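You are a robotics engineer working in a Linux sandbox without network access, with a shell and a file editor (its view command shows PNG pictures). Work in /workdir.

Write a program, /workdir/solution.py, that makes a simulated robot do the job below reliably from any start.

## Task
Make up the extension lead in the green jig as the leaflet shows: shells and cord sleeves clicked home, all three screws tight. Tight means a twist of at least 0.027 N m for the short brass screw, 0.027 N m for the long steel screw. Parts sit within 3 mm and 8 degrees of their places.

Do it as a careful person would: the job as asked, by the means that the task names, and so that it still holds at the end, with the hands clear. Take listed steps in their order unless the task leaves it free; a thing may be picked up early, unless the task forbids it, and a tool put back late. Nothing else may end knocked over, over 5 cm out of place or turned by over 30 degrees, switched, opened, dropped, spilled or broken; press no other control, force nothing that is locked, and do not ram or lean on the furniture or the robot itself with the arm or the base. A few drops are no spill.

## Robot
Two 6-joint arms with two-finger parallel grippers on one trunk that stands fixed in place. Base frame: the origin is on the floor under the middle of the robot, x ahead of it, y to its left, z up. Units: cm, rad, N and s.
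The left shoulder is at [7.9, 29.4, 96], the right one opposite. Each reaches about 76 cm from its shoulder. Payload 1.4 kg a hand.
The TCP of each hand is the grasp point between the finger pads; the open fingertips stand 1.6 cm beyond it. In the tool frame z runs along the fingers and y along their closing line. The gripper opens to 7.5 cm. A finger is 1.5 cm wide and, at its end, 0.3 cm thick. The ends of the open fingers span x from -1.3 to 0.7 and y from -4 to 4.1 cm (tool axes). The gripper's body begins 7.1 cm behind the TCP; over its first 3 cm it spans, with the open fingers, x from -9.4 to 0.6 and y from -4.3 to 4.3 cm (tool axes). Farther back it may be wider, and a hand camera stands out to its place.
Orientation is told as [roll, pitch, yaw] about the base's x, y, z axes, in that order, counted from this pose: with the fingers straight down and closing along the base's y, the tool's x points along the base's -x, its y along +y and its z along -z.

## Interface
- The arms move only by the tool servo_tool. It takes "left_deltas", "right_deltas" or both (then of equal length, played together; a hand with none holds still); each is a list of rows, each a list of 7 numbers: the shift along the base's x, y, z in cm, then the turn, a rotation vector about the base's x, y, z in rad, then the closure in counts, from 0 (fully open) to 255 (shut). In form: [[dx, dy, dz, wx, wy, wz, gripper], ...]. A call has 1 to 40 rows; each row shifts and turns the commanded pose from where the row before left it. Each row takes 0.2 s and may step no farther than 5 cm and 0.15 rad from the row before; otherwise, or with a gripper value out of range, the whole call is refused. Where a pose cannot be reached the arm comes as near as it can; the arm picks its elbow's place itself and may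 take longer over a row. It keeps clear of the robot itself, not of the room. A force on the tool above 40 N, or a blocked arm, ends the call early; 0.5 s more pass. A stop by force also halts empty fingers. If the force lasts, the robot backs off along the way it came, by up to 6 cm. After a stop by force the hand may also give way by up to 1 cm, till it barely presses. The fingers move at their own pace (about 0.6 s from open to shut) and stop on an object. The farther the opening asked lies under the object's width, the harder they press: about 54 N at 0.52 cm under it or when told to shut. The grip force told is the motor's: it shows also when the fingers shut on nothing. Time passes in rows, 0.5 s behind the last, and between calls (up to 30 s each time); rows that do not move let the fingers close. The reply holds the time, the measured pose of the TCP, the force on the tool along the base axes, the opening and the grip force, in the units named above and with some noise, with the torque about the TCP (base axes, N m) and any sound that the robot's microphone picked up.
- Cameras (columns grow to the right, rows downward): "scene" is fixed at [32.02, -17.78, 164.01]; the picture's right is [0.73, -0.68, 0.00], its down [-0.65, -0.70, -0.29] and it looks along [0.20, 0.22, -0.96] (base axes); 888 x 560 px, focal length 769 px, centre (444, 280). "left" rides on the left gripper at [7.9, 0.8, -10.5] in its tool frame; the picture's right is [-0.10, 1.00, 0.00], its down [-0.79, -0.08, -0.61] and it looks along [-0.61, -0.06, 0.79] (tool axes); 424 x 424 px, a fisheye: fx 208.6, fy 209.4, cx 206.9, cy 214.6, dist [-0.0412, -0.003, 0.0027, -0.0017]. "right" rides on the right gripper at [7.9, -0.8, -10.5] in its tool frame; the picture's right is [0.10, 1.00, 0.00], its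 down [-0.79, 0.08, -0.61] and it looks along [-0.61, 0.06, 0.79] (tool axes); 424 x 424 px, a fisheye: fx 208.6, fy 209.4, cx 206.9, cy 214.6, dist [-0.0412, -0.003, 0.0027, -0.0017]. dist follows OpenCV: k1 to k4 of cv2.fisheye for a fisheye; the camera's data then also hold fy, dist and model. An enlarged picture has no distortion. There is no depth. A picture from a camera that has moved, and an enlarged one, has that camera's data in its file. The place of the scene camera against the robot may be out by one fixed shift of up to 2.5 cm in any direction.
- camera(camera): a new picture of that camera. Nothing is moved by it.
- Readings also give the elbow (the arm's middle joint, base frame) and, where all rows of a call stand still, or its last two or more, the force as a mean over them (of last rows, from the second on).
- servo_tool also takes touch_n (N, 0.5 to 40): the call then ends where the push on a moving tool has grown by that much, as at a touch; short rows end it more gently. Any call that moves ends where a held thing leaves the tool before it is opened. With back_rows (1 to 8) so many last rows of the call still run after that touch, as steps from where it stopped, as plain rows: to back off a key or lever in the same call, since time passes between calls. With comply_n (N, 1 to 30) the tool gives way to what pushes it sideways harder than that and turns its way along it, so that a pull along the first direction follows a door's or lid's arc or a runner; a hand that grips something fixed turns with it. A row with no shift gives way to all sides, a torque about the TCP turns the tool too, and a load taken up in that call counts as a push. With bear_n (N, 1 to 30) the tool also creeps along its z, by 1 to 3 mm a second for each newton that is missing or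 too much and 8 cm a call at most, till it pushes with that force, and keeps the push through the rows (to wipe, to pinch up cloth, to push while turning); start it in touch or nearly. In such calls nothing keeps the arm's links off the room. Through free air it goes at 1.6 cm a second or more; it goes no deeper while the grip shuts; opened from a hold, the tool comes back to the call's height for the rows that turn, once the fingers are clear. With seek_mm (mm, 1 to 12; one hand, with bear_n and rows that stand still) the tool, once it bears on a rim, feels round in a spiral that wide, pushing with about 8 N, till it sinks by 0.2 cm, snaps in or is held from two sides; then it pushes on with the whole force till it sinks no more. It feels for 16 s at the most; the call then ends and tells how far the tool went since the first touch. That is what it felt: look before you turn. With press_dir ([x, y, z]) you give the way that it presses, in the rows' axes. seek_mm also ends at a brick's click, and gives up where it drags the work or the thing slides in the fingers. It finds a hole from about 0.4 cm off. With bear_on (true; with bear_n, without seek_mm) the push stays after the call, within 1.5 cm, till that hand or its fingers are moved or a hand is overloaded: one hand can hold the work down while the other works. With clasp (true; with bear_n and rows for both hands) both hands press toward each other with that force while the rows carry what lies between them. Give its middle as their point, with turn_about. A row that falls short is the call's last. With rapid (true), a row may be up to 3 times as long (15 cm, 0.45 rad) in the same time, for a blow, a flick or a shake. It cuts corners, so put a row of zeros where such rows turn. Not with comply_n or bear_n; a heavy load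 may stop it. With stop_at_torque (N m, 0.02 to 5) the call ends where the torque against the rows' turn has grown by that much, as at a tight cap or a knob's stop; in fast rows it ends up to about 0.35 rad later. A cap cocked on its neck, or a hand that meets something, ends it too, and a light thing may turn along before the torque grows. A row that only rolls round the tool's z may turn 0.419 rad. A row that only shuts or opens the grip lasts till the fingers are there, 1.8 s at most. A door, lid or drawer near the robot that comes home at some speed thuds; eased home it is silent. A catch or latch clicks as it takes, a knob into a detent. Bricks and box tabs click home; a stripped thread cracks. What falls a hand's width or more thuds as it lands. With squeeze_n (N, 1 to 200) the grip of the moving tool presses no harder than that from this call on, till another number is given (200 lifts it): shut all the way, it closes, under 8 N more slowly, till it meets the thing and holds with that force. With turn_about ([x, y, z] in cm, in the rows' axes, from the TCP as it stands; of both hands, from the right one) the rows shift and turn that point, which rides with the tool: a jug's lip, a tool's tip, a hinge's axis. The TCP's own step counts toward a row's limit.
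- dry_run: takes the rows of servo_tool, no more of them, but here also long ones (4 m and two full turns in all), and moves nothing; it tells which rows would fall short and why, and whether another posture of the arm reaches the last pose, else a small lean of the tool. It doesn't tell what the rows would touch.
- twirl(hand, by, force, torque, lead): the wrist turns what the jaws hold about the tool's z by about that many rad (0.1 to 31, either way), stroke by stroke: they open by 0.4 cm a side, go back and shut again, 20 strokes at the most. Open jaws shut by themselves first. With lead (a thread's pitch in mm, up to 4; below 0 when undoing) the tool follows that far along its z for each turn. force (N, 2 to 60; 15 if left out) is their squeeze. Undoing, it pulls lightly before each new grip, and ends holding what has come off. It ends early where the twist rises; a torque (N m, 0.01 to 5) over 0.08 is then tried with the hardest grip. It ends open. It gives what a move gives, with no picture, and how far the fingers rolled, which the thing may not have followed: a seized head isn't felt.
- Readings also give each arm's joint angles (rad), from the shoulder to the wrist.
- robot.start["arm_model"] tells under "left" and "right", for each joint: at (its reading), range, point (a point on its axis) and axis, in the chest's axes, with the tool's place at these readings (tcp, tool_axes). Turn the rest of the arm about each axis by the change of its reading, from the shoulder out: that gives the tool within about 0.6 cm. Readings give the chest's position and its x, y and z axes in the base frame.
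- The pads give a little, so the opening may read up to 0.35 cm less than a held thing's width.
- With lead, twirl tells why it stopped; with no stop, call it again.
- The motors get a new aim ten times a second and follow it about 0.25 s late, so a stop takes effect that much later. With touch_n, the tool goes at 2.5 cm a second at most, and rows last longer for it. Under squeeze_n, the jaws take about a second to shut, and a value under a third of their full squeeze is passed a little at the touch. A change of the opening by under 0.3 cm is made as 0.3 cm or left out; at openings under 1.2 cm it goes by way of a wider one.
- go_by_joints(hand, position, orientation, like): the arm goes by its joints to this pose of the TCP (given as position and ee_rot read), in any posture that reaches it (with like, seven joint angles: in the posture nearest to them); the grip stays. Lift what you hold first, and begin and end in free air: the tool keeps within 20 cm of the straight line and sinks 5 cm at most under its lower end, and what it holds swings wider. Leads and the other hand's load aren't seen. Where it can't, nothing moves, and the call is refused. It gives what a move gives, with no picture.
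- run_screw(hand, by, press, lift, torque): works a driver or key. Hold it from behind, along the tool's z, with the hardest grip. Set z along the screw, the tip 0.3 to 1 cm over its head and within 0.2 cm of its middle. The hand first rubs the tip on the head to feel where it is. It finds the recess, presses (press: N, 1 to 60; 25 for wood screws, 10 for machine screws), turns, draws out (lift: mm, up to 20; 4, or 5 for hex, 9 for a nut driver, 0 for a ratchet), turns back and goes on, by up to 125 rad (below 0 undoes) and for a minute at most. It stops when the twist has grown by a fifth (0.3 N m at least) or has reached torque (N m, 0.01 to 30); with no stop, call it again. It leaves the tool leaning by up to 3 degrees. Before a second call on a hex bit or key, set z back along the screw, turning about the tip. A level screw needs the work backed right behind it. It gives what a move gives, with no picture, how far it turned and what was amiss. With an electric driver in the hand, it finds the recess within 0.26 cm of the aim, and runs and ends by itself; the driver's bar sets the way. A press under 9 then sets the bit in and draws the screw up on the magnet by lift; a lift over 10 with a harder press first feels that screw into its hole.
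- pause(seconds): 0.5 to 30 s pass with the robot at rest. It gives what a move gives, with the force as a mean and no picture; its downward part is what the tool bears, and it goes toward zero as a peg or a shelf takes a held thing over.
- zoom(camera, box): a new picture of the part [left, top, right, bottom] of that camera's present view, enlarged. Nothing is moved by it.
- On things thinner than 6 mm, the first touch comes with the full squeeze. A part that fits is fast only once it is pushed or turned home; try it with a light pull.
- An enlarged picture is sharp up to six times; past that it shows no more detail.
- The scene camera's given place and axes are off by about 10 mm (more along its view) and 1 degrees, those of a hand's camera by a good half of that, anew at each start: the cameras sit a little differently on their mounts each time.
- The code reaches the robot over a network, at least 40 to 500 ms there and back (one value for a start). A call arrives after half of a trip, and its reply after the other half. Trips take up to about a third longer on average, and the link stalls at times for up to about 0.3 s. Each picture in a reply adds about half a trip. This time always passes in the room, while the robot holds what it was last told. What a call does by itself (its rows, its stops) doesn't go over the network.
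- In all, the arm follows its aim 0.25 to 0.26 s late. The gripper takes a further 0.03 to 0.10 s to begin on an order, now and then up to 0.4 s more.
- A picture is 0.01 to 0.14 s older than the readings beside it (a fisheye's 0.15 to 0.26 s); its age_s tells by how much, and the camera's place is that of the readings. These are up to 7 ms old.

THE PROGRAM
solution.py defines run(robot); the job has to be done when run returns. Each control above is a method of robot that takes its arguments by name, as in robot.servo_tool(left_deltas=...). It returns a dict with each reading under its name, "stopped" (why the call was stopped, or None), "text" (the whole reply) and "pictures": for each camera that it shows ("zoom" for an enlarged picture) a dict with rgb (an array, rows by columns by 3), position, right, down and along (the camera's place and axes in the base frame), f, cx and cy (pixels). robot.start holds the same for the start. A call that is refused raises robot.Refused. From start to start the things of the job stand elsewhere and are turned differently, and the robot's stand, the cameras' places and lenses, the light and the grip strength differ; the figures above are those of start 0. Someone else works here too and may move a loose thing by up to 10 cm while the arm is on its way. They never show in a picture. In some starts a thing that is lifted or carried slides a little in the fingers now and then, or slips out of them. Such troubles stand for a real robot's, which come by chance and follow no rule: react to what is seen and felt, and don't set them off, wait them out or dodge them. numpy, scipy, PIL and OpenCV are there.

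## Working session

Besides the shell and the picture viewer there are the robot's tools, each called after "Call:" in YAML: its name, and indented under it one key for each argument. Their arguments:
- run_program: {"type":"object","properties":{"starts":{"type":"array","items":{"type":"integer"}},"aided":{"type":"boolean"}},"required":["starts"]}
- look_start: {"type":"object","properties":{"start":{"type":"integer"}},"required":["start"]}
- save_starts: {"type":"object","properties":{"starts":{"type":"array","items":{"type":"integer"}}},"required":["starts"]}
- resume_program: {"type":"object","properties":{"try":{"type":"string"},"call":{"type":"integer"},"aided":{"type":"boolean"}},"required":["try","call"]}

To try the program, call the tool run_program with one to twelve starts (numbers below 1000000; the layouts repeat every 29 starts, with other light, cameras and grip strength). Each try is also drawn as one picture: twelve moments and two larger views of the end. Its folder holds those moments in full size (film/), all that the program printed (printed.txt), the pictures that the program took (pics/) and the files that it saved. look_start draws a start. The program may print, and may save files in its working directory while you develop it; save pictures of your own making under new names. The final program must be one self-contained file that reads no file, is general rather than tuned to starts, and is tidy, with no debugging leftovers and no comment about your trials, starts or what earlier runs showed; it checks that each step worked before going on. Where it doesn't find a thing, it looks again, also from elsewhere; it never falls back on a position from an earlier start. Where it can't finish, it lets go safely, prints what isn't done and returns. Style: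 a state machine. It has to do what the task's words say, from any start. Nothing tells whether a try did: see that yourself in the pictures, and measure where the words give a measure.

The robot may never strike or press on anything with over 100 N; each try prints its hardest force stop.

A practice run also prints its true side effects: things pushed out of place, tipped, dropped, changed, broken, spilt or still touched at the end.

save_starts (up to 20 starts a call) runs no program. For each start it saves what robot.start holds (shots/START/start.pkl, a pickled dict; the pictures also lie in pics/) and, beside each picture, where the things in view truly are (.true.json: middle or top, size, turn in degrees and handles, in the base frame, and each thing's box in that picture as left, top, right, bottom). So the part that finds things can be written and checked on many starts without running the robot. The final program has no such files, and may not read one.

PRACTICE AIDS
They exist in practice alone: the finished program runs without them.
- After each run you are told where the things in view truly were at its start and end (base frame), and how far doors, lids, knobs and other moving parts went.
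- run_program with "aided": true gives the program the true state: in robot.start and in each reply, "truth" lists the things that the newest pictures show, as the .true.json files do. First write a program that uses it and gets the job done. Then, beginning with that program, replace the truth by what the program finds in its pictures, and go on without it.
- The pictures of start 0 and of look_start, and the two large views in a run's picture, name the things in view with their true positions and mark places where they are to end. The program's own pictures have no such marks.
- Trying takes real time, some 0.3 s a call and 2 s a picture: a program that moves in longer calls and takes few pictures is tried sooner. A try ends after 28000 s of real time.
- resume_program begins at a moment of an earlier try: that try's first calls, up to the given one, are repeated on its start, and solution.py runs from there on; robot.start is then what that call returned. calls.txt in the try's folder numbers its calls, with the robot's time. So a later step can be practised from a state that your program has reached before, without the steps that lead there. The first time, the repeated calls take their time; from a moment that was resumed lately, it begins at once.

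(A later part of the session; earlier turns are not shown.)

View /workdir/pics/a.png

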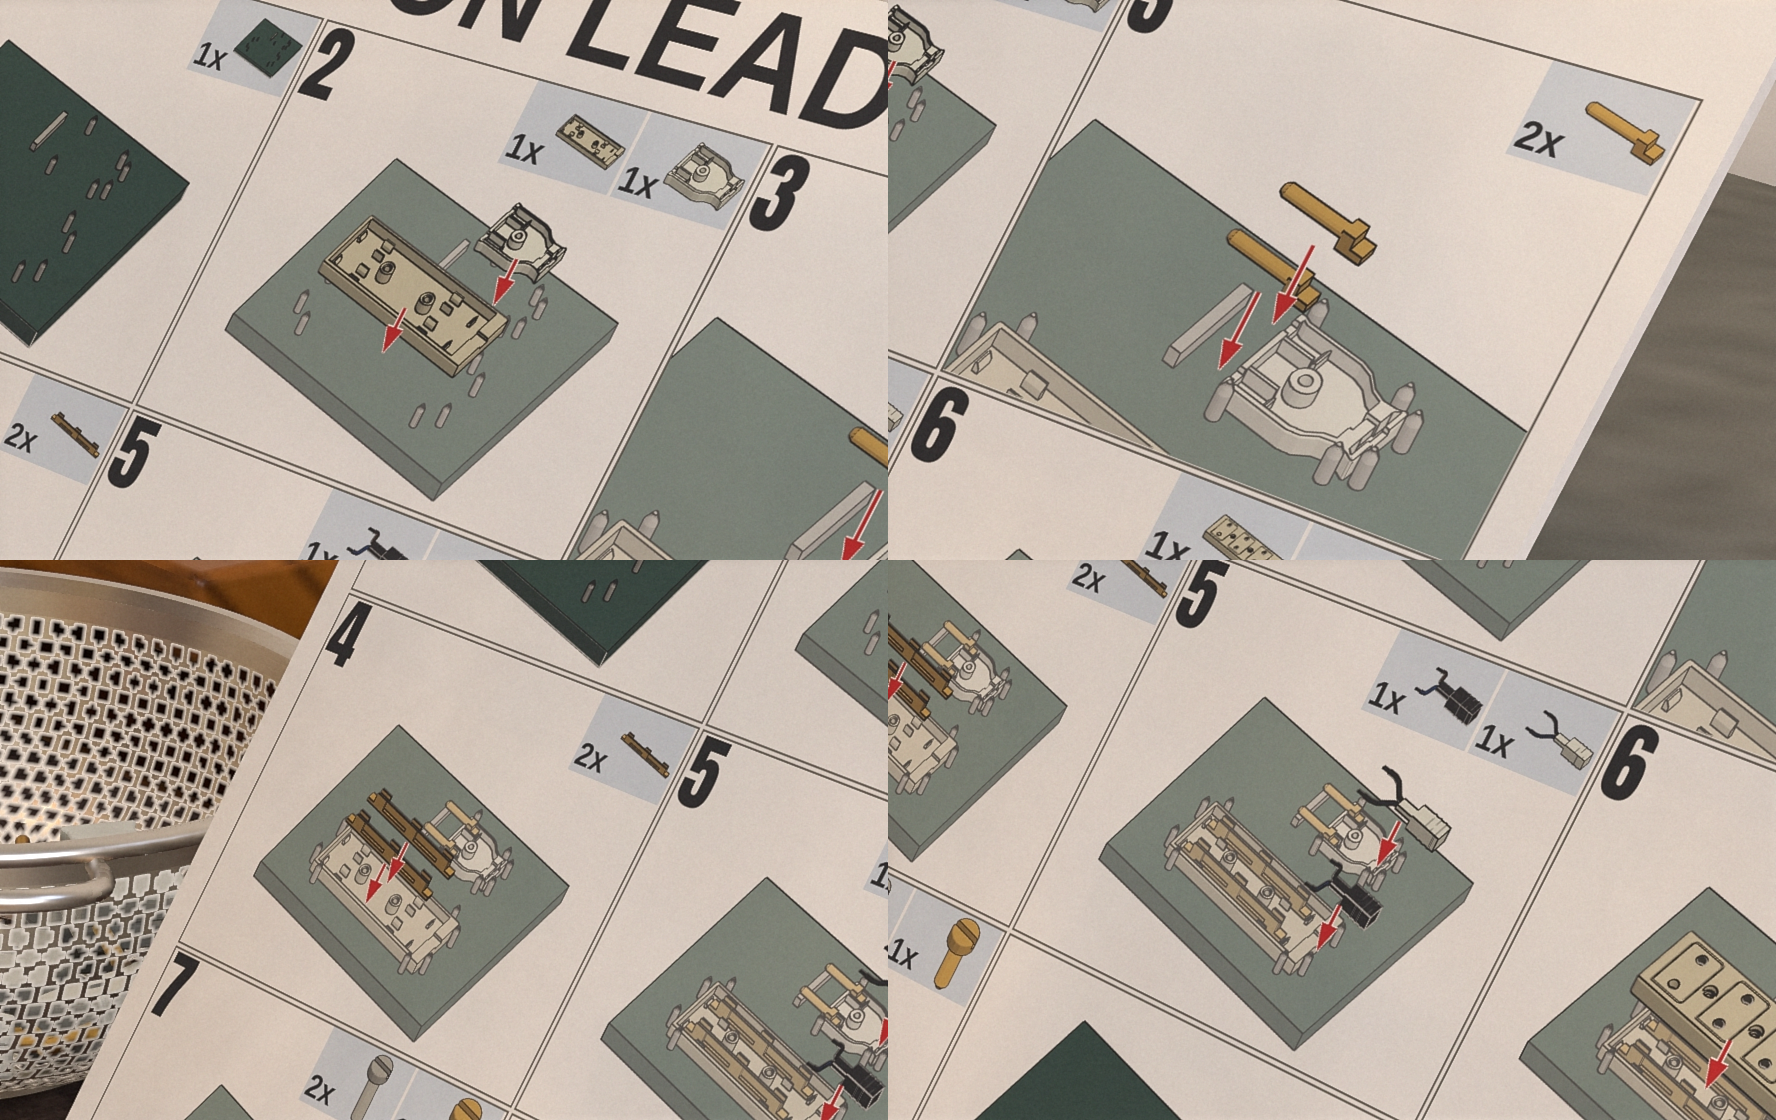

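View /workdir/pics/b.png

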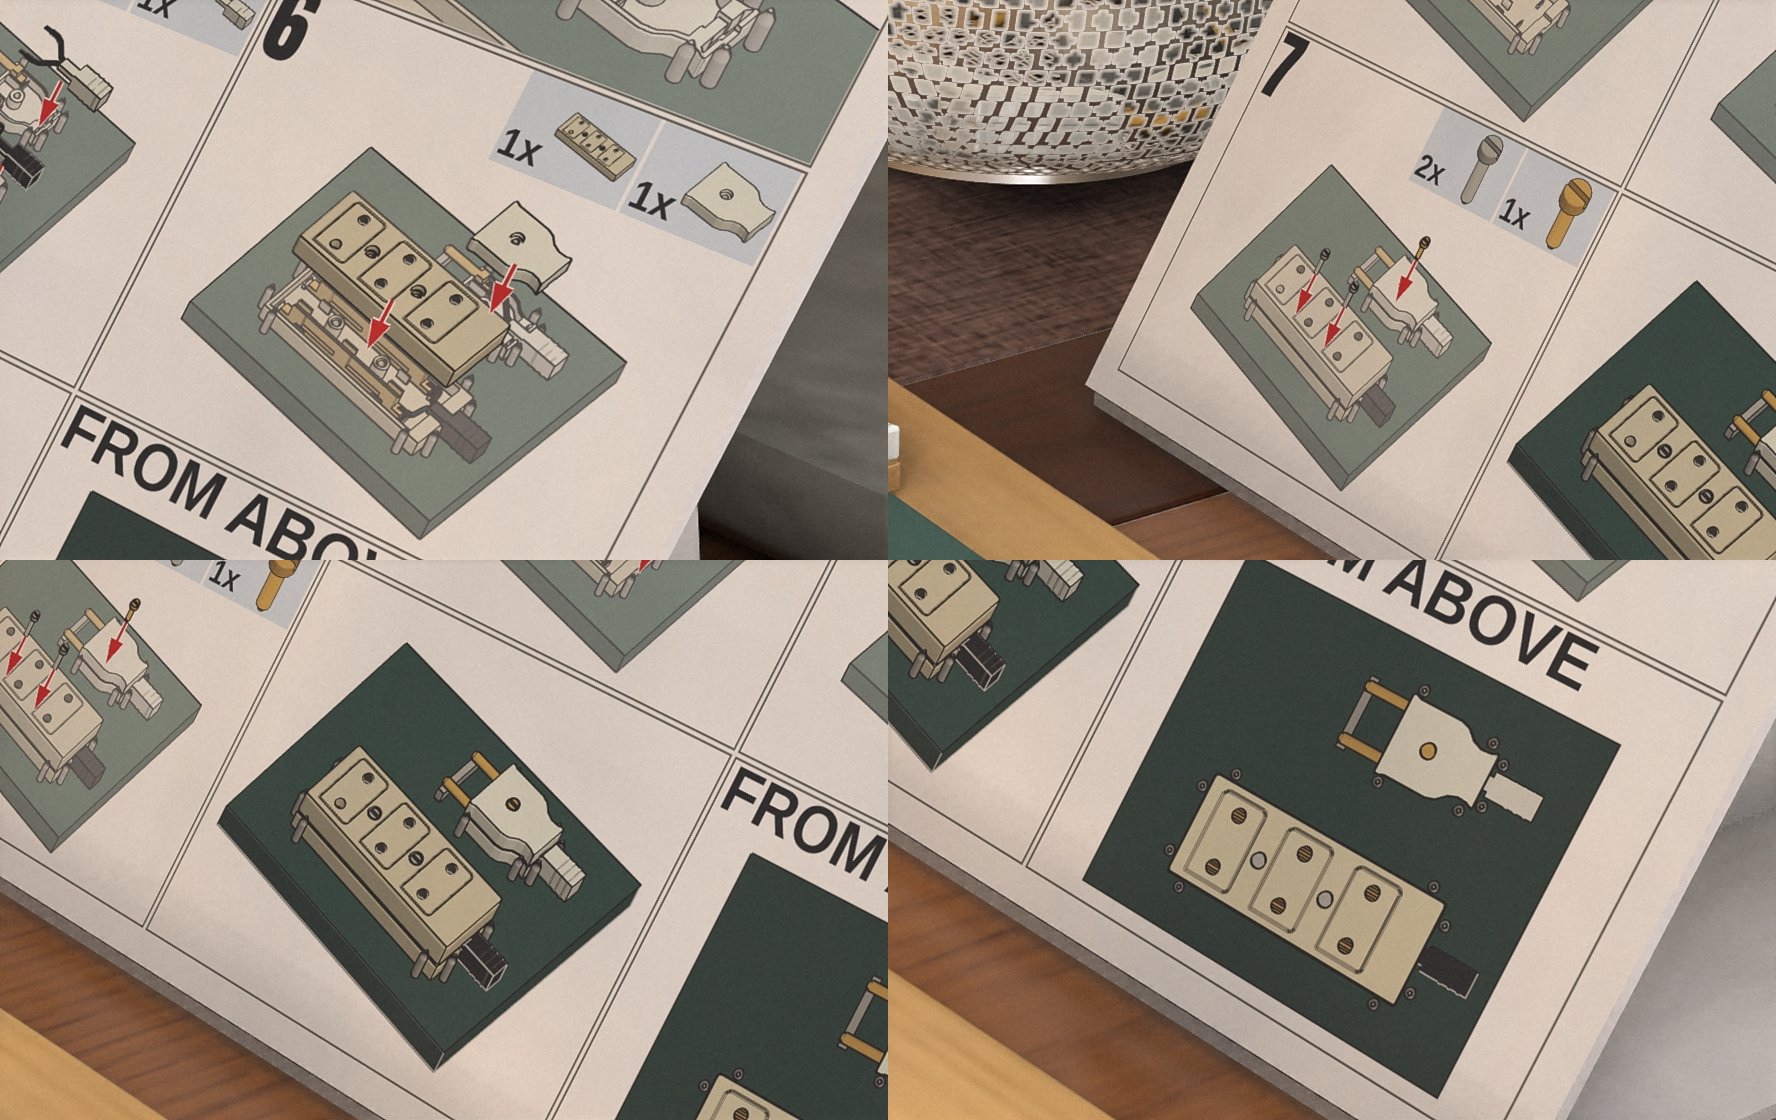

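View /workdir/pics/c.png

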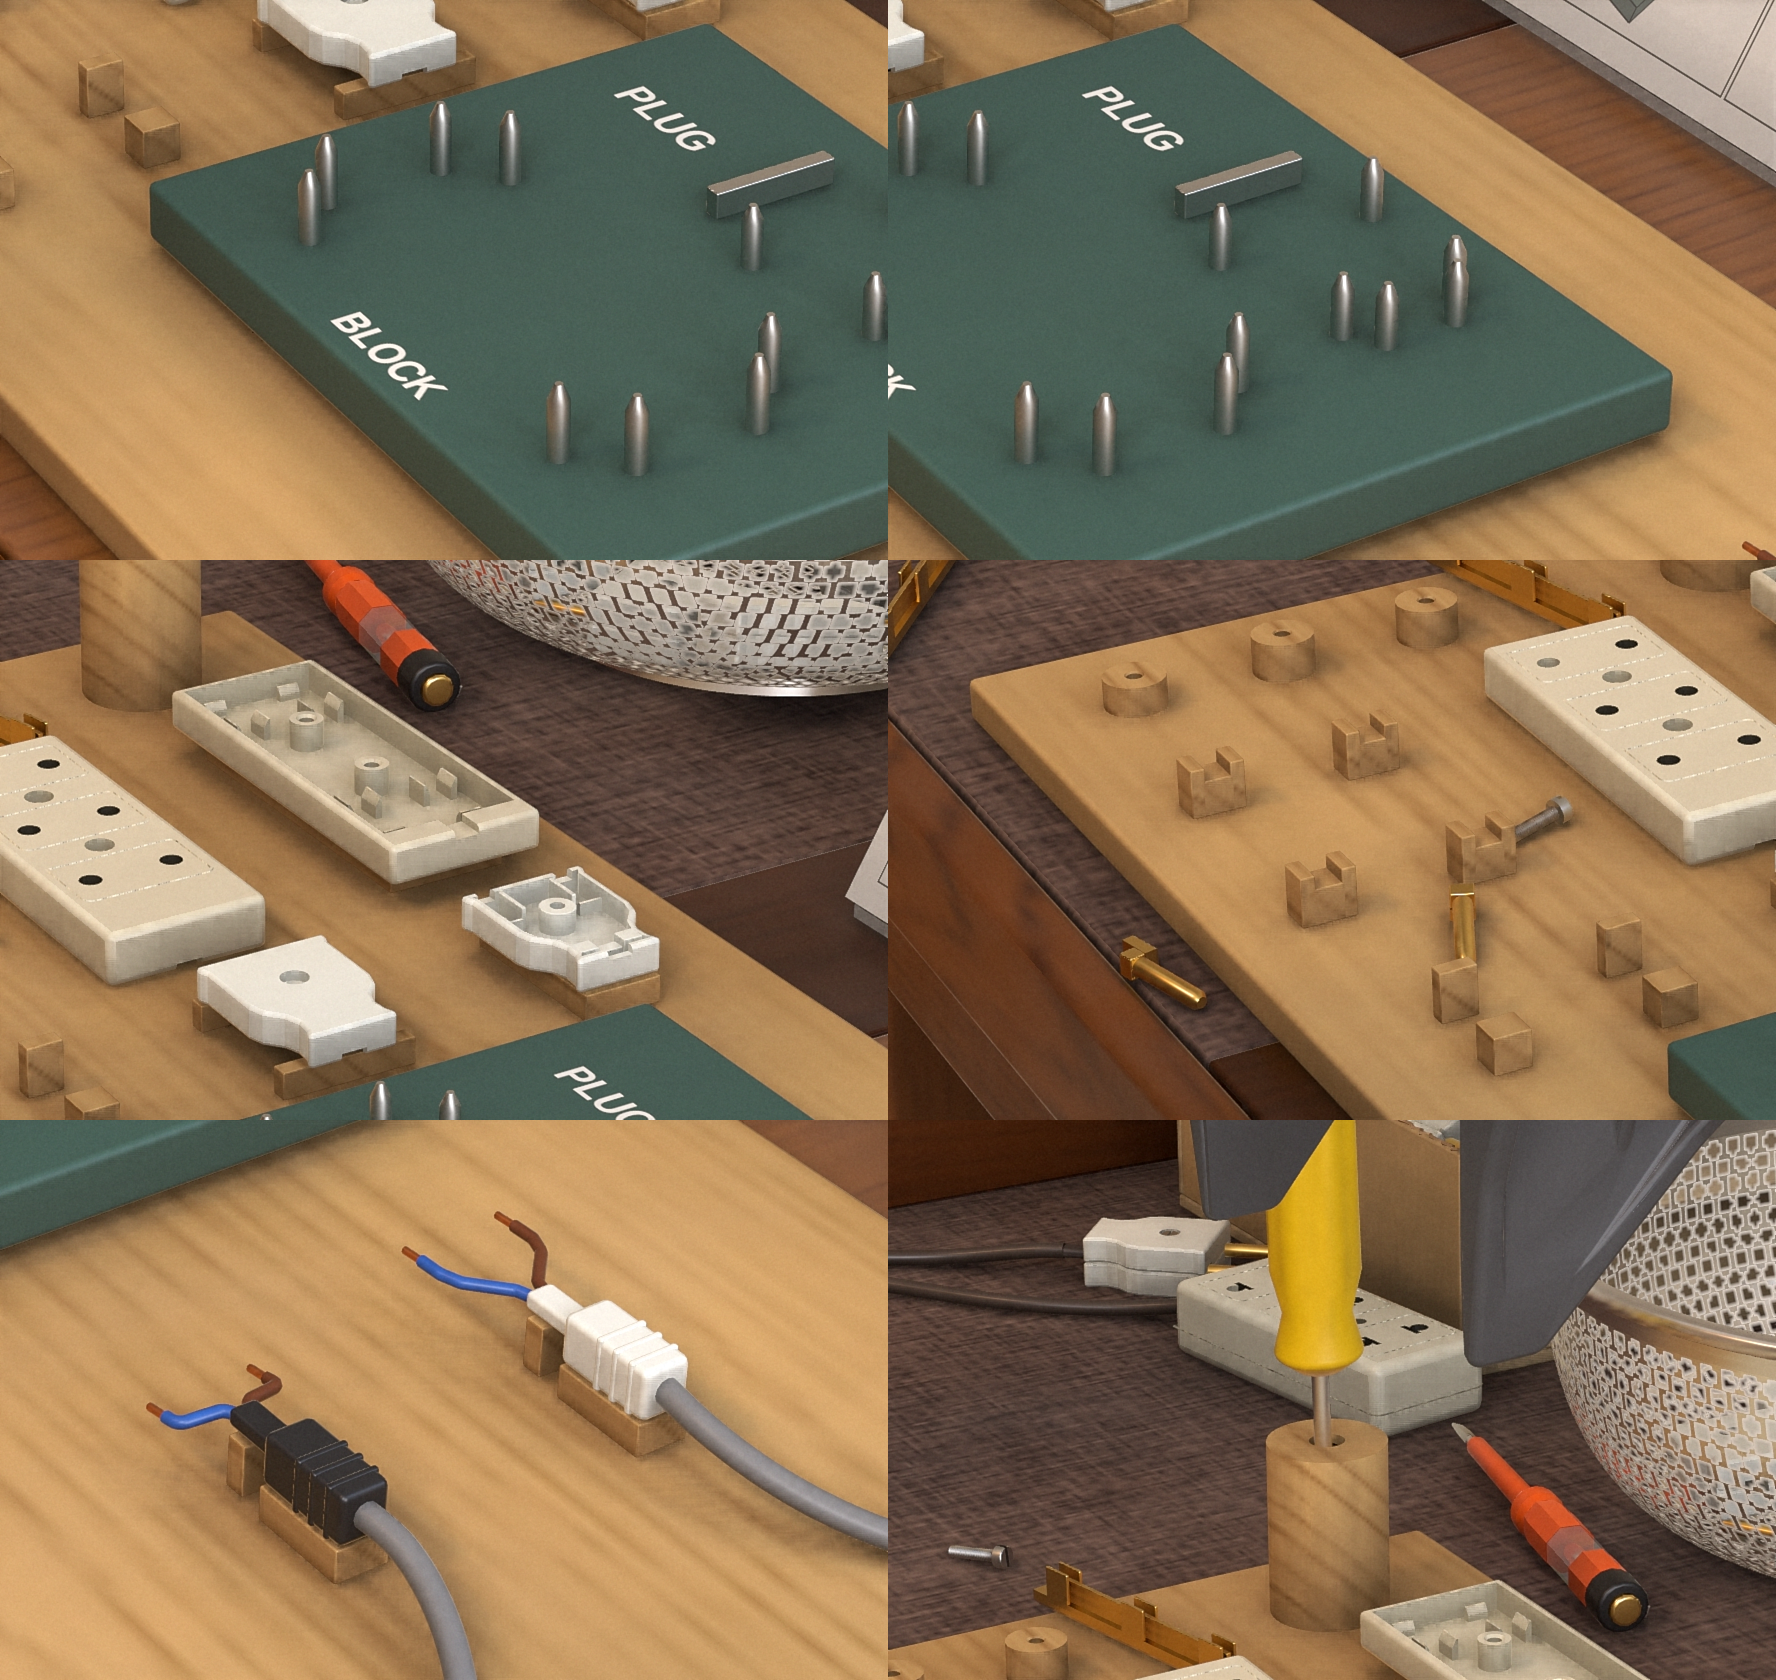

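```bash
cd /workdir
cat > solution.py <<'EOF'
import numpy as np, time, os, sys
from PIL import Image
def run(robot):
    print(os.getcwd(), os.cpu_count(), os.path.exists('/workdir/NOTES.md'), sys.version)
    def sv(**k):
        t=time.time(); r=robot.servo_tool(**k)
        print('%.2fs'%(time.time()-t), r['time_s'], r['left_position'], r['left_ee_rot'], r['left_ft_force'], r['left_joint angles'], r['left_grip_width'], r['stopped'], list(r.get('pictures',{})))
        return r
    r=sv(left_deltas=[[0,0,0,0,0,0,0]]); print(r['text'])
    r=sv(left_deltas=[[2,-1,-1,0,0,0,0]]*8)
    r=sv(left_deltas=[[0,0,0,0,0,0,0]]*3)
    for ax in range(3):
        for sg in (1,-1):
            print('axis',ax,sg)
            for i in range(8):
                d=[0]*7; d[ax]=0.1*sg
                sv(left_deltas=[d])
    for g in (100,200,230,240,245,250,255,0):
        sv(left_deltas=[[0,0,0,0,0,0,g]])
    for c in ('left','scene'):
        t=time.time(); r=robot.camera(camera=c); print(time.time()-t, r['text'], r.keys())
    t=time.time(); r=robot.zoom(camera='left',box=[150,130,290,270]); print(time.time()-t, r['text'], {a:(v if a!='rgb' else v.shape) for a,v in r['pictures']['zoom'].items()})
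    t=time.time(); r=robot.zoom(camera='left',box=[177,165,247,235]); print(time.time()-t, r['text'], {a:(v if a!='rgb' else v.shape) for a,v in r['pictures']['zoom'].items()})
    t=time.time(); r=robot.zoom(camera='left',box=[50,50,250,150]); print(time.time()-t, r['text'], {a:(v if a!='rgb' else v.shape) for a,v in r['pictures']['zoom'].items()})
    t=time.time(); r=robot.zoom(camera='left',box=[107,114,307,314]); print(time.time()-t, r['text'], {a:(v if a!='rgb' else v.shape) for a,v in r['pictures']['zoom'].items()})
    t=time.time(); r=robot.pause(seconds=0.5); print(time.time()-t, r['text'])
    t=time.time(); r=robot.dry_run(left_deltas=[[0,0,0,0,0,3,0]]); print(time.time()-t, r)
EOF
```

```text
(no output)
```

Call:
run_program:
  starts: [0]
  aided: true

```text
start 0: the program ran to its end; ended at 60 s after 67 calls; force stops 0; side effects: none; picture: runs/004_start0/film.png
truly, at the start (base frame, cm): brass prong middle [51.5, 6.3, 73.3], turned 98.0 degrees; brass contact rail middle [49.3, 27.2, 72.2], turned 156.0 degrees; brass prong middle [46.6, 7.3, 73.3], turned 139.0 degrees; brass contact rail middle [48.4, 12.8, 73.5], turned 2.0 degrees; white lower shell middle [60.8, 4.5, 74.0], turned -90.0 degrees; cream lower shell middle [61.0, 13.5, 74.0], turned -90.0 degrees; white upper shell middle [54.6, 4.5, 74.0], turned -90.0 degrees; cream upper shell middle [54.3, 13.5, 73.6], turned -90.0 degrees; white cord sleeve middle [57.0, -21.1, 74.0], turned -90.0 degrees; black cord sleeve middle [51.2, -21.6, 74.0], turned -90.0 degrees; long steel screw middle [55.1, 21.5, 73.2], turned 63.0 degrees; long steel screw middle [42.3, 21.3, 72.2], turned 157.0 degrees; yellow flat screwdriver middle [60.1, 21.8, 79.7], turned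 -90.0 degrees; green jig middle [53.8, -7.0, 74.4], turned -90.0 degrees; lead work board middle [53.8, -10.0, 74.6], turned -90.0 degrees; short grey cord middle [53.8, -34.6, 73.3]
truly, at the end (base frame, cm): brass prong middle [51.5, 6.3, 73.3], turned 98.0 degrees; brass contact rail middle [49.3, 27.2, 72.2], turned 156.0 degrees; brass prong middle [46.6, 7.3, 73.3], turned 139.0 degrees; brass contact rail middle [48.4, 12.8, 73.5], turned 2.0 degrees; white lower shell middle [60.8, 4.5, 74.0], turned -90.0 degrees; cream lower shell middle [61.0, 13.5, 74.0], turned -90.0 degrees; white upper shell middle [54.6, 4.5, 74.0], turned -90.0 degrees; cream upper shell middle [54.3, 13.5, 73.6], turned -90.0 degrees; white cord sleeve middle [57.0, -21.1, 74.0], turned -90.0 degrees; black cord sleeve middle [51.2, -21.6, 74.0], turned -90.0 degrees; short brass screw middle [53.0, 20.8, 73.2], turned -4.0 degrees; long steel screw middle [55.1, 21.5, 73.2], turned 63.0 degrees; long steel screw middle [42.3, 21.3, 72.2], turned 157.0 degrees; yellow flat screwdriver middle [60.1, 21.8, 79.7], turned -90.0 degrees; green jig middle [53.8, -7.0, 74.4], turned -90.0 degrees; orange tester screwdriver middle [68.0, 25.1, 72.6], turned -12.0 degrees
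hort by 0.2 cm and 1.257 rad; no clear posture reaches the last pose from here)', 'left hand would fall short': 'row 1 (row 1: joint 6 at its end (1 is at the shoulder); short by 0.2 cm and 1.257 rad; no clear posture reaches the last pose from here)', 'truth': [{'name': 'brass prong', 'centre': [51.5, 6.3, 73.3], 'size': [2.7, 0.5, 0.7], 'yaw': 98.0, 'tilt': 9, 'foot_top_z': [72.7, 73.8]}, {'name': 'brass contact rail', 'centre': [49.3, 27.2, 72.2], 'size': [7.4, 0.5, 1.1], 'yaw': 156.0, 'tilt': 90, 'foot_top_z': [72.0, 72.5]}, {'name': 'brass prong', 'centre': [46.6, 7.3, 73.3], 'size': [2.7, 0.5, 0.7], 'yaw': 139.0, 'tilt': 9, 'foot_top_z': [72.7, 73.8]}, {'name': 'brass contact rail', 'centre': [48.4, 12.8, 73.5], 'size': [7.4, 0.5, 1.1], 'yaw': 2.0, 'tilt': 0, 'foot_top_z': [73.0, 74.1]}, {'name': 'white lower shell', 'centre': [60.8, 4.5, 74.0], 'size': [3.7, 2.8, 0.7], 'yaw': -90.0, 'tilt': 0, 'foot_top_z': [73.6, 74.3]}, {'name': 'cream lower shell', 'centre': [61.0, 13.5, 74.0], 'size': [9.6, 3.7, 0.9], 'yaw': -90.0, 'tilt': 0, 'foot_top_z': [73.6, 74.5]}, {'name': 'white upper shell', 'centre': [54.6, 4.5, 74.0], 'size': [3.7, 2.8, 0.7], 'yaw': -90.0, 'tilt': 0, 'foot_top_z': [73.6, 74.3]}, {'name': 'cream upper shell', 'centre': [54.3, 13.5, 73.6], 'size': [9.6, 3.7, 1.2], 'yaw': -90.0, 'tilt': 0, 'foot_top_z': [73.0, 74.2]}, {'name': 'white cord sleeve', 'centre': [57.0, -21.1, 74.0], 'size': [5.0, 2.2, 0.9], 'yaw': -90.0, 'tilt': 0, 'foot_top_z': [73.6, 74.5]}, {'name': 'black cord sleeve', 'centre': [51.2, -21.6, 74.0], 'size': [4.0, 2.1, 0.9], 'yaw': -90.0, 'tilt': 0, 'foot_top_z': [73.6, 74.5]}, {'name': 'short brass screw', 'centre': [53.0, 20.8, 73.2], 'size': [0.6, 0.6, 1.4], 'yaw': -4.0, 'tilt': 82, 'foot_top_z': [72.8, 73.6]}, {'name': 'long steel screw',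 'centre': [55.1, 21.5, 73.2], 'size': [0.6, 0.6, 1.8], 'yaw': 63.0, 'tilt': 84, 'foot_top_z': [72.8, 73.6]}, {'name': 'long steel screw', 'centre': [42.3, 21.3, 72.2], 'size': [0.6, 0.6, 1.8], 'yaw': 157.0, 'tilt': 85, 'foot_top_z': [71.7, 72.7]}, {'name': 'yellow flat screwdriver', 'centre': [60.1, 21.8, 79.7], 'size': [2.1, 2.1, 13.4], 'yaw': -90.0, 'tilt': 2, 'foot_top_z': [73.0, 86.4]}, {'name': 'green jig', 'centre': [53.8, -7.0, 74.4], 'size': [15.0, 12.4, 2.8], 'yaw': -90.0, 'tilt': 0, 'foot_top_z': [73.0, 75.8]}, {'name': 'orange tester screwdriver', 'centre': [68.0, 25.1, 72.6], 'size': [1.4, 1.3, 12.8], 'yaw': -12.0, 'tilt': 90, 'foot_top_z': [71.7, 73.5]}], 'pictures': {}}
```

```bash
cd /workdir; cat runs/004_start0/printed.txt | cut -c1-900; ls runs/004_start0/pics | wc -l; head runs/004_start0/calls.txt
```

```text
/workdir/runs/004_start0 2 True 3.13.15 (main, Aug  5 2026, 12:25:43) [GCC 15.3.0]
0.24s 0.9 [34.58, 19.32, 94.92] [0.004, -0.004, 0.0] [-0.3, -0.7, 0.1] [0.316, 0.288, 0.0, 1.616, 1.236, 1.576, 0.316] 7.5 None []
time_s: 0.9
left_position: [34.58, 19.32, 94.92]
left_ee_rot: [0.004, -0.004, 0.0]
left_ft_force: [-0.3, -0.7, 0.1]
left_mean force: [0.15, 0.21, -0.19]
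left_torque: [-0.02, 0.02, -0.02]
left_grip_width: 7.5
left_grip_force: 0.0
left_joint angles: [0.316, 0.288, 0.0, 1.616, 1.236, 1.576, 0.316]
left_elbow: [14.98, 27.0, 121.3]
right_position: [35.83, -16.55, 94.87]
right_ee_rot: [0.01, 0.002, 0.0]
right_ft_force: [-0.6, -0.3, -0.2]
right_mean force: [0.11, 0.12, 0.05]
right_torque: [0.03, 0.0, -0.02]
right_grip_width: 7.5
right_grip_force: 0.1
right_joint angles: [0.37, 0.37, 0.0, 1.508, 1.26, 1.562, 0.37]
right_elbow: [16.8, -25.8, 120.59]
left joints allow a turn about the tool's z of: [2.443, -1.745]
chest position: [-0.0, -0.02, 96.01]
chest axes: [[1.0, 0.0, 0.0], [0.0, 1.0, 0.0], [0.0, 0.0, 1.0]]
0.54s 3.2 [49.61, 11.81, 87.79] [-0.002, -0.019, -0.002] [0.1, 0.1, 0.9] [0.363, 1.169, 0.0, 0.417, 1.536, 1.574, 0.361] 7.5 None []
0.29s 4.4 [49.6, 11.81, 87.78] [-0.002, -0.019, -0.002] [1.7, 0.6, 0.4] [0.363, 1.169, 0.0, 0.419, 1.536, 1.574, 0.361] 7.5 None []
axis 0 1
0.23s 5.4 [49.61, 11.84, 87.77] [-0.002, -0.018, -0.002] [1.3, 0.5, 1.8] [0.363, 1.171, 0.0, 0.417, 1.536, 1.574, 0.361] 7.5 None []
0.41s 6.2 [49.61, 11.85, 87.77] [-0.002, -0.018, -0.002] [0.0, -0.6, 0.7] [0.363, 1.171, 0.0, 0.417, 1.536, 1.574, 0.361] 7.5 None []
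0.22s 7.1 [49.62, 11.94, 87.64] [0.0, -0.014, 0.0] [-1.5, 0.7, 0.0] [0.361, 1.178, 0.0, 0.408, 1.541, 1.574, 0.361] 7.5 None []
0.21s 8.0 [49.64, 11.92, 87.47] [0.0, -0.012, 0.0] [-1.0, -0.3, -0.1] [0.361, 1.185, 0.0, 0.401, 1.543, 1.574, 0.361] 7.5 None []
0.22s 8.8 [49.71, 11.97, 87.27] [0.0, -0.014, 0.002] [-0.7, -0.1, -0.1] [0.36, 1.18, 0.0, 0.417, 1.531, 1.574, 0.361] 7.5 None []
0.21s 9.7 [49.72, 11.97, 87.27] [0.0, -0.014, 0.002] [-1.0, 1.4, -0.2] [0.36, 1.18, 0.0, 0.417, 1.531, 1.574, 0.361] 7.5 None []
0.21s 10.6 [49.72, 11.97, 87.27] [0.0, -0.014, 0.002] [-0.2, 0.0, -0.6] [0.36, 1.18, 0.0, 0.417, 1.531, 1.574, 0.361] 7.5 None []
0.35s 11.4 [49.9, 11.88, 87.38] [-0.002, -0.02, 0.002] [0.1, 0.0, 0.2] [0.36, 1.203, 0.0, 0.37, 1.552, 1.574, 0.361] 7.5 None []
axis 0 -1
0.21s 12.3 [49.62, 11.95, 86.83] [0.001, -0.005, 0.002] [0.3, -1.1, -0.1] [0.361, 1.185, 0.0, 0.428, 1.525, 1.574, 0.361] 7.5 None []
0.22s 13.1 [49.61, 11.96, 86.82] [0.003, -0.005, 0.0] [0.0, -0.2, -0.8] [0.361, 1.187, 0.0, 0.428, 1.525, 1.574, 0.361] 7.5 None []
0.27s 14.2 [49.46, 11.87, 86.93] [0.002, -0.007, -0.002] [4.7, -2.1, 1.3] [0.363, 1.164, 0.0, 0.464, 1.506, 1.574, 0.361] 7.5 None []
0.28s 15.1 [49.4, 11.96, 86.99] [0.002, -0.007, 0.0] [-3.8, 1.6, 0.7] [0.363, 1.148, 0.0, 0.494, 1.492, 1.574, 0.361] 7.5 None []
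0.30s 16.0 [49.34, 11.95, 86.96] [0.002, -0.007, 0.0] [0.5, -0.1, 0.3] [0.363, 1.14, 0.0, 0.513, 1.482, 1.574, 0.361] 7.5 None []
0.38s 16.8 [49.33, 11.96, 86.95] [0.002, -0.007, -0.002] [1.3, -0.3, -0.2] [0.363, 1.14, 0.0, 0.513, 1.484, 1.574, 0.361] 7.5 None []
0.26s 17.7 [49.2, 12.02, 86.92] [0.002, -0.005, -0.002] [0.6, -0.3, -0.1] [0.363, 1.126, 0.0, 0.543, 1.47, 1.574, 0.361] 7.5 None []
0.29s 18.6 [49.05, 12.06, 86.9] [0.004, -0.003, -0.002] [0.5, -0.4, 0.6] [0.363, 1.108, 0.0, 0.576, 1.454, 1.574, 0.361] 7.5 None []
axis 1 1
0.29s 19.5 [49.02, 12.09, 86.88] [0.004, -0.003, 0.0] [1.7, 0.2, 0.4] [0.363, 1.103, 0.0, 0.586, 1.449, 1.574, 0.361] 7.5 None []
0.35s 20.4 [49.02, 12.15, 86.87] [0.004, -0.003, 0.0] [1.0, -0.7, -0.8] [0.361, 1.105, 0.0, 0.585, 1.45, 1.574, 0.361] 7.5 None []
0.31s 21.2 [49.0, 12.21, 86.98] [0.002, -0.005, 0.002] [1.9, -0.7, -0.6] [0.36, 1.094, 0.0, 0.6, 1.442, 1.574, 0.361] 7.5 None []
0.46s 22.1 [48.94, 12.29, 86.97] [0.004, -0.005, 0.002] [1.1, -0.2, -0.8] [0.36, 1.089, 0.0, 0.613, 1.436, 1.574, 0.361] 7.5 None []
0.28s 23.0 [48.94, 12.37, 86.96] [0.004, -0.005, 0.002] [0.7, -0.9, -0.9] [0.358, 1.086, 0.0, 0.618, 1.435, 1.574, 0.36] 7.5 None []
0.29s 23.9 [48.92, 12.44, 86.93] [0.004, -0.005, 0.002] [1.2, -0.5, 0.4] [0.356, 1.084, 0.0, 0.623, 1.431, 1.576, 0.358] 7.5 None []
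0.31s 24.7 [48.92, 12.53, 86.94] [0.004, -0.005, 0.002] [1.1, 0.5, -0.4] [0.354, 1.08, 0.0, 0.63, 1.429, 1.576, 0.356] 7.5 None []
0.30s 25.6 [48.92, 12.62, 86.93] [0.004, -0.003, 0.002] [0.8, -0.8, 0.7] [0.353, 1.077, 0.0, 0.637, 1.426, 1.576, 0.356] 7.5 None []
axis 1 -1
0.34s 26.5 [48.91, 12.59, 86.91] [0.004, -0.003, 0.002] [0.7, 0.1, 0.7] [0.354, 1.077, 0.0, 0.637, 1.426, 1.576, 0.356] 7.5 None []
0.43s 27.4 [48.91, 12.6, 86.92] [0.004, -0.003, 0.002] [0.5, -0.9, 0.7] [0.354, 1.077, 0.0, 0.637, 1.426, 1.576, 0.356] 7.5 None []
0.29s 28.2 [48.93, 12.51, 86.96] [0.004, -0.005, 0.0] [-0.8, -0.7, -0.6] [0.356, 1.079, 0.0, 0.634, 1.428, 1.576, 0.356] 7.5 None []
0.32s 29.1 [49.03, 12.43, 87.09] [0.002, -0.01, 0.0] [-2.0, 1.3, 0.0] [0.356, 1.079, 0.0, 0.625, 1.429, 1.576, 0.356] 7.5 None []
0.29s 30.0 [49.03, 12.38, 87.09] [0.0, -0.01, 0.0] [-1.8, -0.5, -0.4] [0.358, 1.079, 0.0, 0.625, 1.429, 1.574, 0.356] 7.5 None []
0.28s 30.9 [49.17, 12.25, 87.31] [-0.002, -0.017, 0.0] [0.4, 0.8, -0.8] [0.358, 1.084, 0.0, 0.606, 1.436, 1.574, 0.358] 7.5 None []
0.28s 31.7 [49.21, 12.15, 87.47] [-0.002, -0.019, 0.0] [-1.2, 0.3, 0.0] [0.36, 1.091, 0.0, 0.585, 1.447, 1.574, 0.36] 7.5 None []
0.44s 32.6 [49.2, 12.1, 87.46] [-0.002, -0.019, 0.0] [-0.2, 0.4, -0.9] [0.361, 1.091, 0.0, 0.585, 1.447, 1.574, 0.361] 7.5 None []
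axis 2 1
0.30s 33.5 [49.17, 12.07, 87.56] [-0.002, -0.019, 0.0] [-1.5, 0.3, -0.5] [0.361, 1.093, 0.0, 0.579, 1.452, 1.574, 0.361] 7.5 None []
0.30s 34.4 [49.21, 12.07, 87.61] [-0.002, -0.017, 0.0] [-2.3, 1.8, -0.5] [0.361, 1.098, 0.0, 0.565, 1.461, 1.574, 0.361] 7.5 None []
0.30s 35.3 [49.21, 12.0, 87.72] [-0.002, -0.019, 0.0] [-1.5, 0.5, -1.0] [0.363, 1.1, 0.0, 0.56, 1.464, 1.574, 0.363] 7.5 None []
0.31s 36.3 [49.1, 12.16, 87.65] [0.0, -0.012, 0.0] [-6.0, 1.9, -0.7] [0.361, 1.1, 0.0, 0.564, 1.468, 1.574, 0.361] 7.5 None []
0.29s 37.1 [49.1, 12.12, 87.77] [0.0, -0.014, 0.0] [-1.2, 0.5, -2.1] [0.361, 1.098, 0.0, 0.562, 1.47, 1.574, 0.361] 7.5 None []
0.45s 38.0 [49.12, 12.03, 87.85] [-0.002, -0.014, 0.0] [-3.4, 1.1, -1.5] [0.363, 1.1, 0.0, 0.553, 1.475, 1.574, 0.363] 7.5 None []
0.26s 39.0 [49.17, 12.03, 88.05] [-0.002, -0.017, 0.0] [-5.2, 1.7, -1.4] [0.363, 1.107, 0.0, 0.532, 1.487, 1.574, 0.363] 7.5 None []
0.29s 39.9 [49.2, 11.94, 88.15] [-0.003, -0.021, 0.0] [4.3, -1.9, 0.7] [0.365, 1.103, 0.0, 0.536, 1.482, 1.574, 0.363] 7.5 None []
axis 2 -1
0.29s 40.7 [49.12, 11.94, 88.06] [-0.002, -0.016, 0.0] [-5.6, 2.6, -0.1] [0.365, 1.107, 0.0, 0.531, 1.487, 1.574, 0.363] 7.5 None []
0.29s 41.6 [49.14, 12.03, 87.9] [-0.002, -0.016, 0.0] [-2.2, 0.4, -1.2] [0.363, 1.107, 0.0, 0.538, 1.484, 1.574, 0.363] 7.5 None []
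0.29s 42.5 [49.11, 12.15, 87.68] [0.0, -0.012, 0.002] [5.8, -1.7, -0.2] [0.36, 1.101, 0.0, 0.559, 1.471, 1.574, 0.363] 7.5 None []
0.44s 43.3 [49.04, 12.1, 87.59] [0.002, -0.011, 0.0] [1.3, 0.5, -0.2] [0.363, 1.103, 0.0, 0.559, 1.471, 1.574, 0.363] 7.5 None []
0.29s 44.3 [49.05, 12.04, 87.53] [0.0, -0.011, 0.0] [2.3, -0.7, -0.6] [0.363, 1.101, 0.0, 0.564, 1.468, 1.574, 0.363] 7.5 None []
0.34s 45.1 [49.1, 12.05, 87.49] [0.0, -0.012, 0.0] [1.1, -1.0, -0.8] [0.363, 1.101, 0.0, 0.565, 1.464, 1.574, 0.363] 7.5 None []
0.33s 46.0 [49.15, 12.15, 87.44] [0.0, -0.012, 0.002] [5.4, -1.8, 0.5] [0.36, 1.1, 0.0, 0.571, 1.459, 1.574, 0.363] 7.5 None []
0.37s 46.9 [49.12, 11.97, 87.33] [0.0, -0.012, 0.0] [3.8, -0.7, 0.2] [0.365, 1.101, 0.0, 0.572, 1.457, 1.574, 0.363] 7.5 None []
0.40s 48.0 [49.1, 11.99, 87.29] [0.0, -0.011, 0.0] [-1.3, 0.6, 1.0] [0.365, 1.103, 0.0, 0.571, 1.459, 1.574, 0.363] 4.6 None []
0.60s 49.0 [49.17, 11.96, 87.28] [-0.002, -0.016, 0.0] [5.8, -1.8, 0.8] [0.363, 1.1, 0.0, 0.578, 1.45, 1.574, 0.363] 1.6 None []
0.44s 50.1 [49.09, 12.0, 87.14] [0.0, -0.011, 0.0] [0.7, 0.3, -0.3] [0.363, 1.1, 0.0, 0.583, 1.449, 1.574, 0.363] 0.8 None []
0.41s 51.5 [49.11, 12.01, 87.1] [-0.002, -0.012, 0.0] [0.5, 0.4, 0.1] [0.363, 1.096, 0.0, 0.592, 1.442, 1.574, 0.363] 0.4 None []
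0.27s 52.3 [49.11, 12.01, 87.1] [-0.002, -0.012, 0.0] [0.6, 0.2, -0.6] [0.363, 1.096, 0.0, 0.592, 1.442, 1.574, 0.363] 0.4 None []
0.48s 54.0 [49.06, 11.99, 87.05] [0.0, -0.011, 0.0] [1.5, 0.4, 0.1] [0.365, 1.098, 0.0, 0.592, 1.443, 1.574, 0.363] 0.15 None []
0.47s 55.4 [49.06, 12.03, 87.0] [0.0, -0.011, 0.0] [1.6, -0.8, 1.0] [0.363, 1.096, 0.0, 0.597, 1.44, 1.574, 0.363] 0.0 None []
0.31s 56.7 [49.08, 12.0, 87.29] [0.0, -0.011, 0.002] [1.6, -0.2, -0.3] [0.363, 1.101, 0.0, 0.574, 1.456, 1.574, 0.365] 7.5 None []
0.674483060836792 taken dict_keys(['stopped', 'text', 'taken', 'truth', 'pictures'])
0.7382762432098389 taken dict_keys(['stopped', 'text', 'taken', 'truth', 'pictures'])
0.5402851104736328 2.69 times; it has an f, cx and cy of its own {'position': array([41.03, 12.72, 97.7 ]), 'right': array([9.550e-02, 9.954e-01, 1.000e-04]), 'down': array([ 0.7808, -0.075 ,  0.6203]), 'along': array([ 0.6175, -0.0591, -0.7843]), 'f': 561.5, 'cx': 168.3, 'cy': 259.9, 'age_s': 0.228, 'rgb': (424, 424, 3)}
0.4921576976776123 5.85 times; it has an f, cx and cy of its own {'position': array([41.03, 12.72, 97.7 ]), 'right': array([9.550e-02, 9.954e-01, 1.000e-04]), 'down': array([ 0.7808, -0.075 ,  0.6203]), 'along': array([ 0.6175, -0.0591, -0.7844]), 'f': 1221.3, 'cx': 180.3, 'cy': 300.8, 'age_s': 0.222, 'rgb': (424, 424, 3)}
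0.5595943927764893 0.84 times; it has an f, cx and cy of its own {'position': array([41.02, 12.72, 97.7 ]), 'right': array([9.550e-02, 9.954e-01, 1.000e-04]), 'down': array([ 0.7808, -0.075 ,  0.6203]), 'along': array([ 0.6175, -0.0591, -0.7844]), 'f': 174.7, 'cx': 374.5, 'cy': 374.5, 'age_s': 0.215, 'rgb': (424, 424, 3)}
0.5264236927032471 1.73 times; it has an f, cx and cy of its own {'position': array([41.02, 12.72, 97.7 ]), 'right': array([9.550e-02, 9.954e-01, 1.000e-04]), 'down': array([ 0.7808, -0.075 ,  0.6203]), 'along': array([ 0.6175, -0.0591, -0.7844]), 'f': 361.9, 'cx': 211.6, 'cy': 213.4, 'age_s': 0.222, 'rgb': (424, 424, 3)}
0.2803206443786621 time_s: 59.4
left_position: [49.08, 12.0, 87.28]
left_ee_rot: [0.0, -0.011, 0.002]
left_ft_force: [-0.3, 0.2, 0.1]
left_mean force: [0.43, -0.06, 0.26]
left_torque: [-0.01, -0.03, -0.01]
left_grip_width: 7.5
left_grip_force: 0.1
left_joint angles: [0.363, 1.101, 0.0, 0.574, 1.456, 1.574, 0.365]
left_elbow: [29.92, 20.9, 107.89]
right_position: [35.81, -16.55, 94.87]
right_ee_rot: [0.01, 0.002, 0.0]
right_ft_force: [-0.6, 0.9, -0.4]
right_mean force: [0.26, 0.02, 0.15]
right_torque: [-0.04, 0.02, 0.04]
right_grip_width: 7.5
right_grip_force: 0.1
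right_joint angles: [0.37, 0.37, 0.0, 1.508, 1.26, 1.562, 0.37]
right_elbow: [16.8, -25.8, 120.59]
chest position: [-0.0, -0.02, 96.01]
chest axes: [[1.0, 0.0, 0.0], [0.0, 1.0, 0.0], [0.0, 0.0, 1.0]]
0.12462711334228516 {'stopped': None, 'text': 'left hand would fall short: row 1 (row 1: joint 6 at its end (1 is at the shoulder); short by 0.2 cm and 1.257 rad; no clear posture reaches the last pose from here)', 'left hand would fall short': 'row 1 (row 1: joint 6 at its end (1 is at the shoulder); short by 0.2 cm and 1.257 rad; no clear posture reaches the last pose from here)', 'truth': [{'name': 'brass prong', 'centre': [51.5, 6.3, 73.3], 'size': [2.7, 0.5, 0.7], 'yaw': 98.0, 'tilt': 9, 'foot_top_z': [72.7, 73.8]}, {'name': 'brass contact rail', 'centre': [49.3, 27.2, 72.2], 'size': [7.4, 0.5, 1.1], 'yaw': 156.0, 'tilt': 90, 'foot_top_z': [72.0, 72.5]}, {'name': 'brass prong', 'centre': [46.6, 7.3, 73.3], 'size': [2.7, 0.5, 0.7], 'yaw': 139.0, 'tilt': 9, 'foot_top_z': [72.7, 73.8]}, {'name': 'brass contact rail', 'centre': [48.4, 12.8, 73.5], 'size': [7.4, 0.5, 1.1], 'yaw': 2.0, 't
18
1 0.9 s servo_tool
2 3.2 s servo_tool
3 4.4 s servo_tool
4 5.4 s servo_tool
5 6.2 s servo_tool
6 7.1 s servo_tool
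7 8.0 s servo_tool
8 8.8 s servo_tool
9 9.7 s servo_tool
10 10.6 s servo_tool
```

```bash
cd /workdir; python3 - <<'EOF'
import pickle,json,numpy as np
for s in range(20):
    d=pickle.load(open(f'shots/{s}/start.pkl','rb'))
    th={}
    for c in('scene','left','right'):
        for t in json.load(open(f'shots/{s}/pics/000_{c}.true.json'))['things']: th[t['name']]=t
    j=th['green jig']['centre']
    p=d['pictures']['scene']
    am=d['arm_model']['left']
    print(s,j,d['chest position'],am['point'][0],d['left_position'],d['right_position'],'cam',p['position'],np.round(p['along'],2),p['f'], d['pictures']['left']['f'],d['pictures']['left']['cx'],d['pictures']['left']['cy'])
print(d.keys())
print(th.keys())
EOF
```

```text
0 [53.8, -7.0, 74.4] [-0.0, -0.02, 96.01] [6.0, 30.0, -4.09] [34.57, 19.3, 94.92] [35.82, -16.55, 94.87] cam [ 32.02 -17.78 164.01] [ 0.2   0.22 -0.96] 769.3 208.6 206.9 214.6
1 [53.8, -2.0, 74.4] [-0.01, -0.01, 95.99] [6.0, 30.0, -4.09] [30.85, 24.64, 100.83] [26.92, -4.18, 94.93] cam [ 30.34   4.42 167.71] [ 0.19 -0.   -0.98] 769.3 208.6 206.9 214.6
2 [48.8, -2.0, 74.4] [-0.01, 0.0, 96.0] [6.0, 30.0, -4.09] [22.48, 50.13, 99.33] [26.88, -5.03, 94.87] cam [ 22.96  -3.11 172.17] [ 0.2   0.07 -0.98] 769.3 208.6 206.9 214.6
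3 [43.8, -17.0, 74.4] [0.01, -0.0, 96.0] [6.0, 30.0, -4.09] [31.12, 11.15, 97.73] [34.5, -19.17, 94.91] cam [  6.63 -74.37 115.79] [ 0.47  0.8  -0.37] 769.3 208.6 206.9 214.6
4 [43.8, -17.0, 74.4] [0.01, -0.02, 96.0] [6.0, 30.0, -4.09] [25.82, 9.3, 99.79] [36.45, -15.19, 94.9] cam [  9.62 -77.88 117.49] [ 0.34  0.85 -0.39] 769.3 208.6 206.9 214.6
5 [53.8, -17.0, 74.4] [-0.0, 0.01, 95.99] [6.0, 30.0, -4.09] [34.78, 50.09, 94.83] [34.05, -19.56, 94.92] cam [ 29.4  -70.09 134.2 ] [ 0.22  0.74 -0.64] 769.3 208.6 206.9 214.6
6 [53.8, -2.0, 74.4] [-0.0, 0.0, 96.0] [6.0, 30.0, -4.09] [30.72, 24.99, 98.94] [26.87, -5.13, 94.88] cam [ 30.3  -17.39 163.11] [ 0.23  0.27 -0.94] 562.3 208.6 206.9 214.6
7 [53.8, -7.0, 74.4] [-0.01, -0.01, 96.01] [6.0, 30.0, -4.09] [30.17, 14.48, 99.82] [32.49, -7.52, 94.89] cam [ 14.81  70.03 127.95] [ 0.34 -0.75 -0.56] 769.3 208.6 206.9 214.6
8 [43.8, -12.0, 74.4] [-0.01, 0.01, 96.01] [6.0, 30.0, -4.09] [31.63, 11.24, 94.9] [35.22, -17.79, 94.9] cam [ 11.41 -64.48 130.75] [ 0.32  0.74 -0.58] 769.3 208.6 206.9 214.6
9 [53.8, -2.0, 74.4] [-0.0, -0.01, 95.98] [6.0, 30.0, -4.09] [36.02, 16.24, 94.91] [31.55, -11.02, 94.93] cam [  8.84  67.88 131.03] [ 0.42 -0.72 -0.55] 769.3 208.6 206.9 214.6
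10 [48.8, -2.0, 74.4] [-0.02, -0.02, 95.98] [6.0, 30.0, -4.09] [23.28, 49.46, 99.29] [27.01, -4.78, 94.87] cam [ 27.13 -52.17 139.81] [ 0.25  0.7  -0.67] 757.8 208.6 206.9 214.6Traceback (most recent call last):
  File "<stdin>", line 7, in <module>
KeyError: 'green jig'
```

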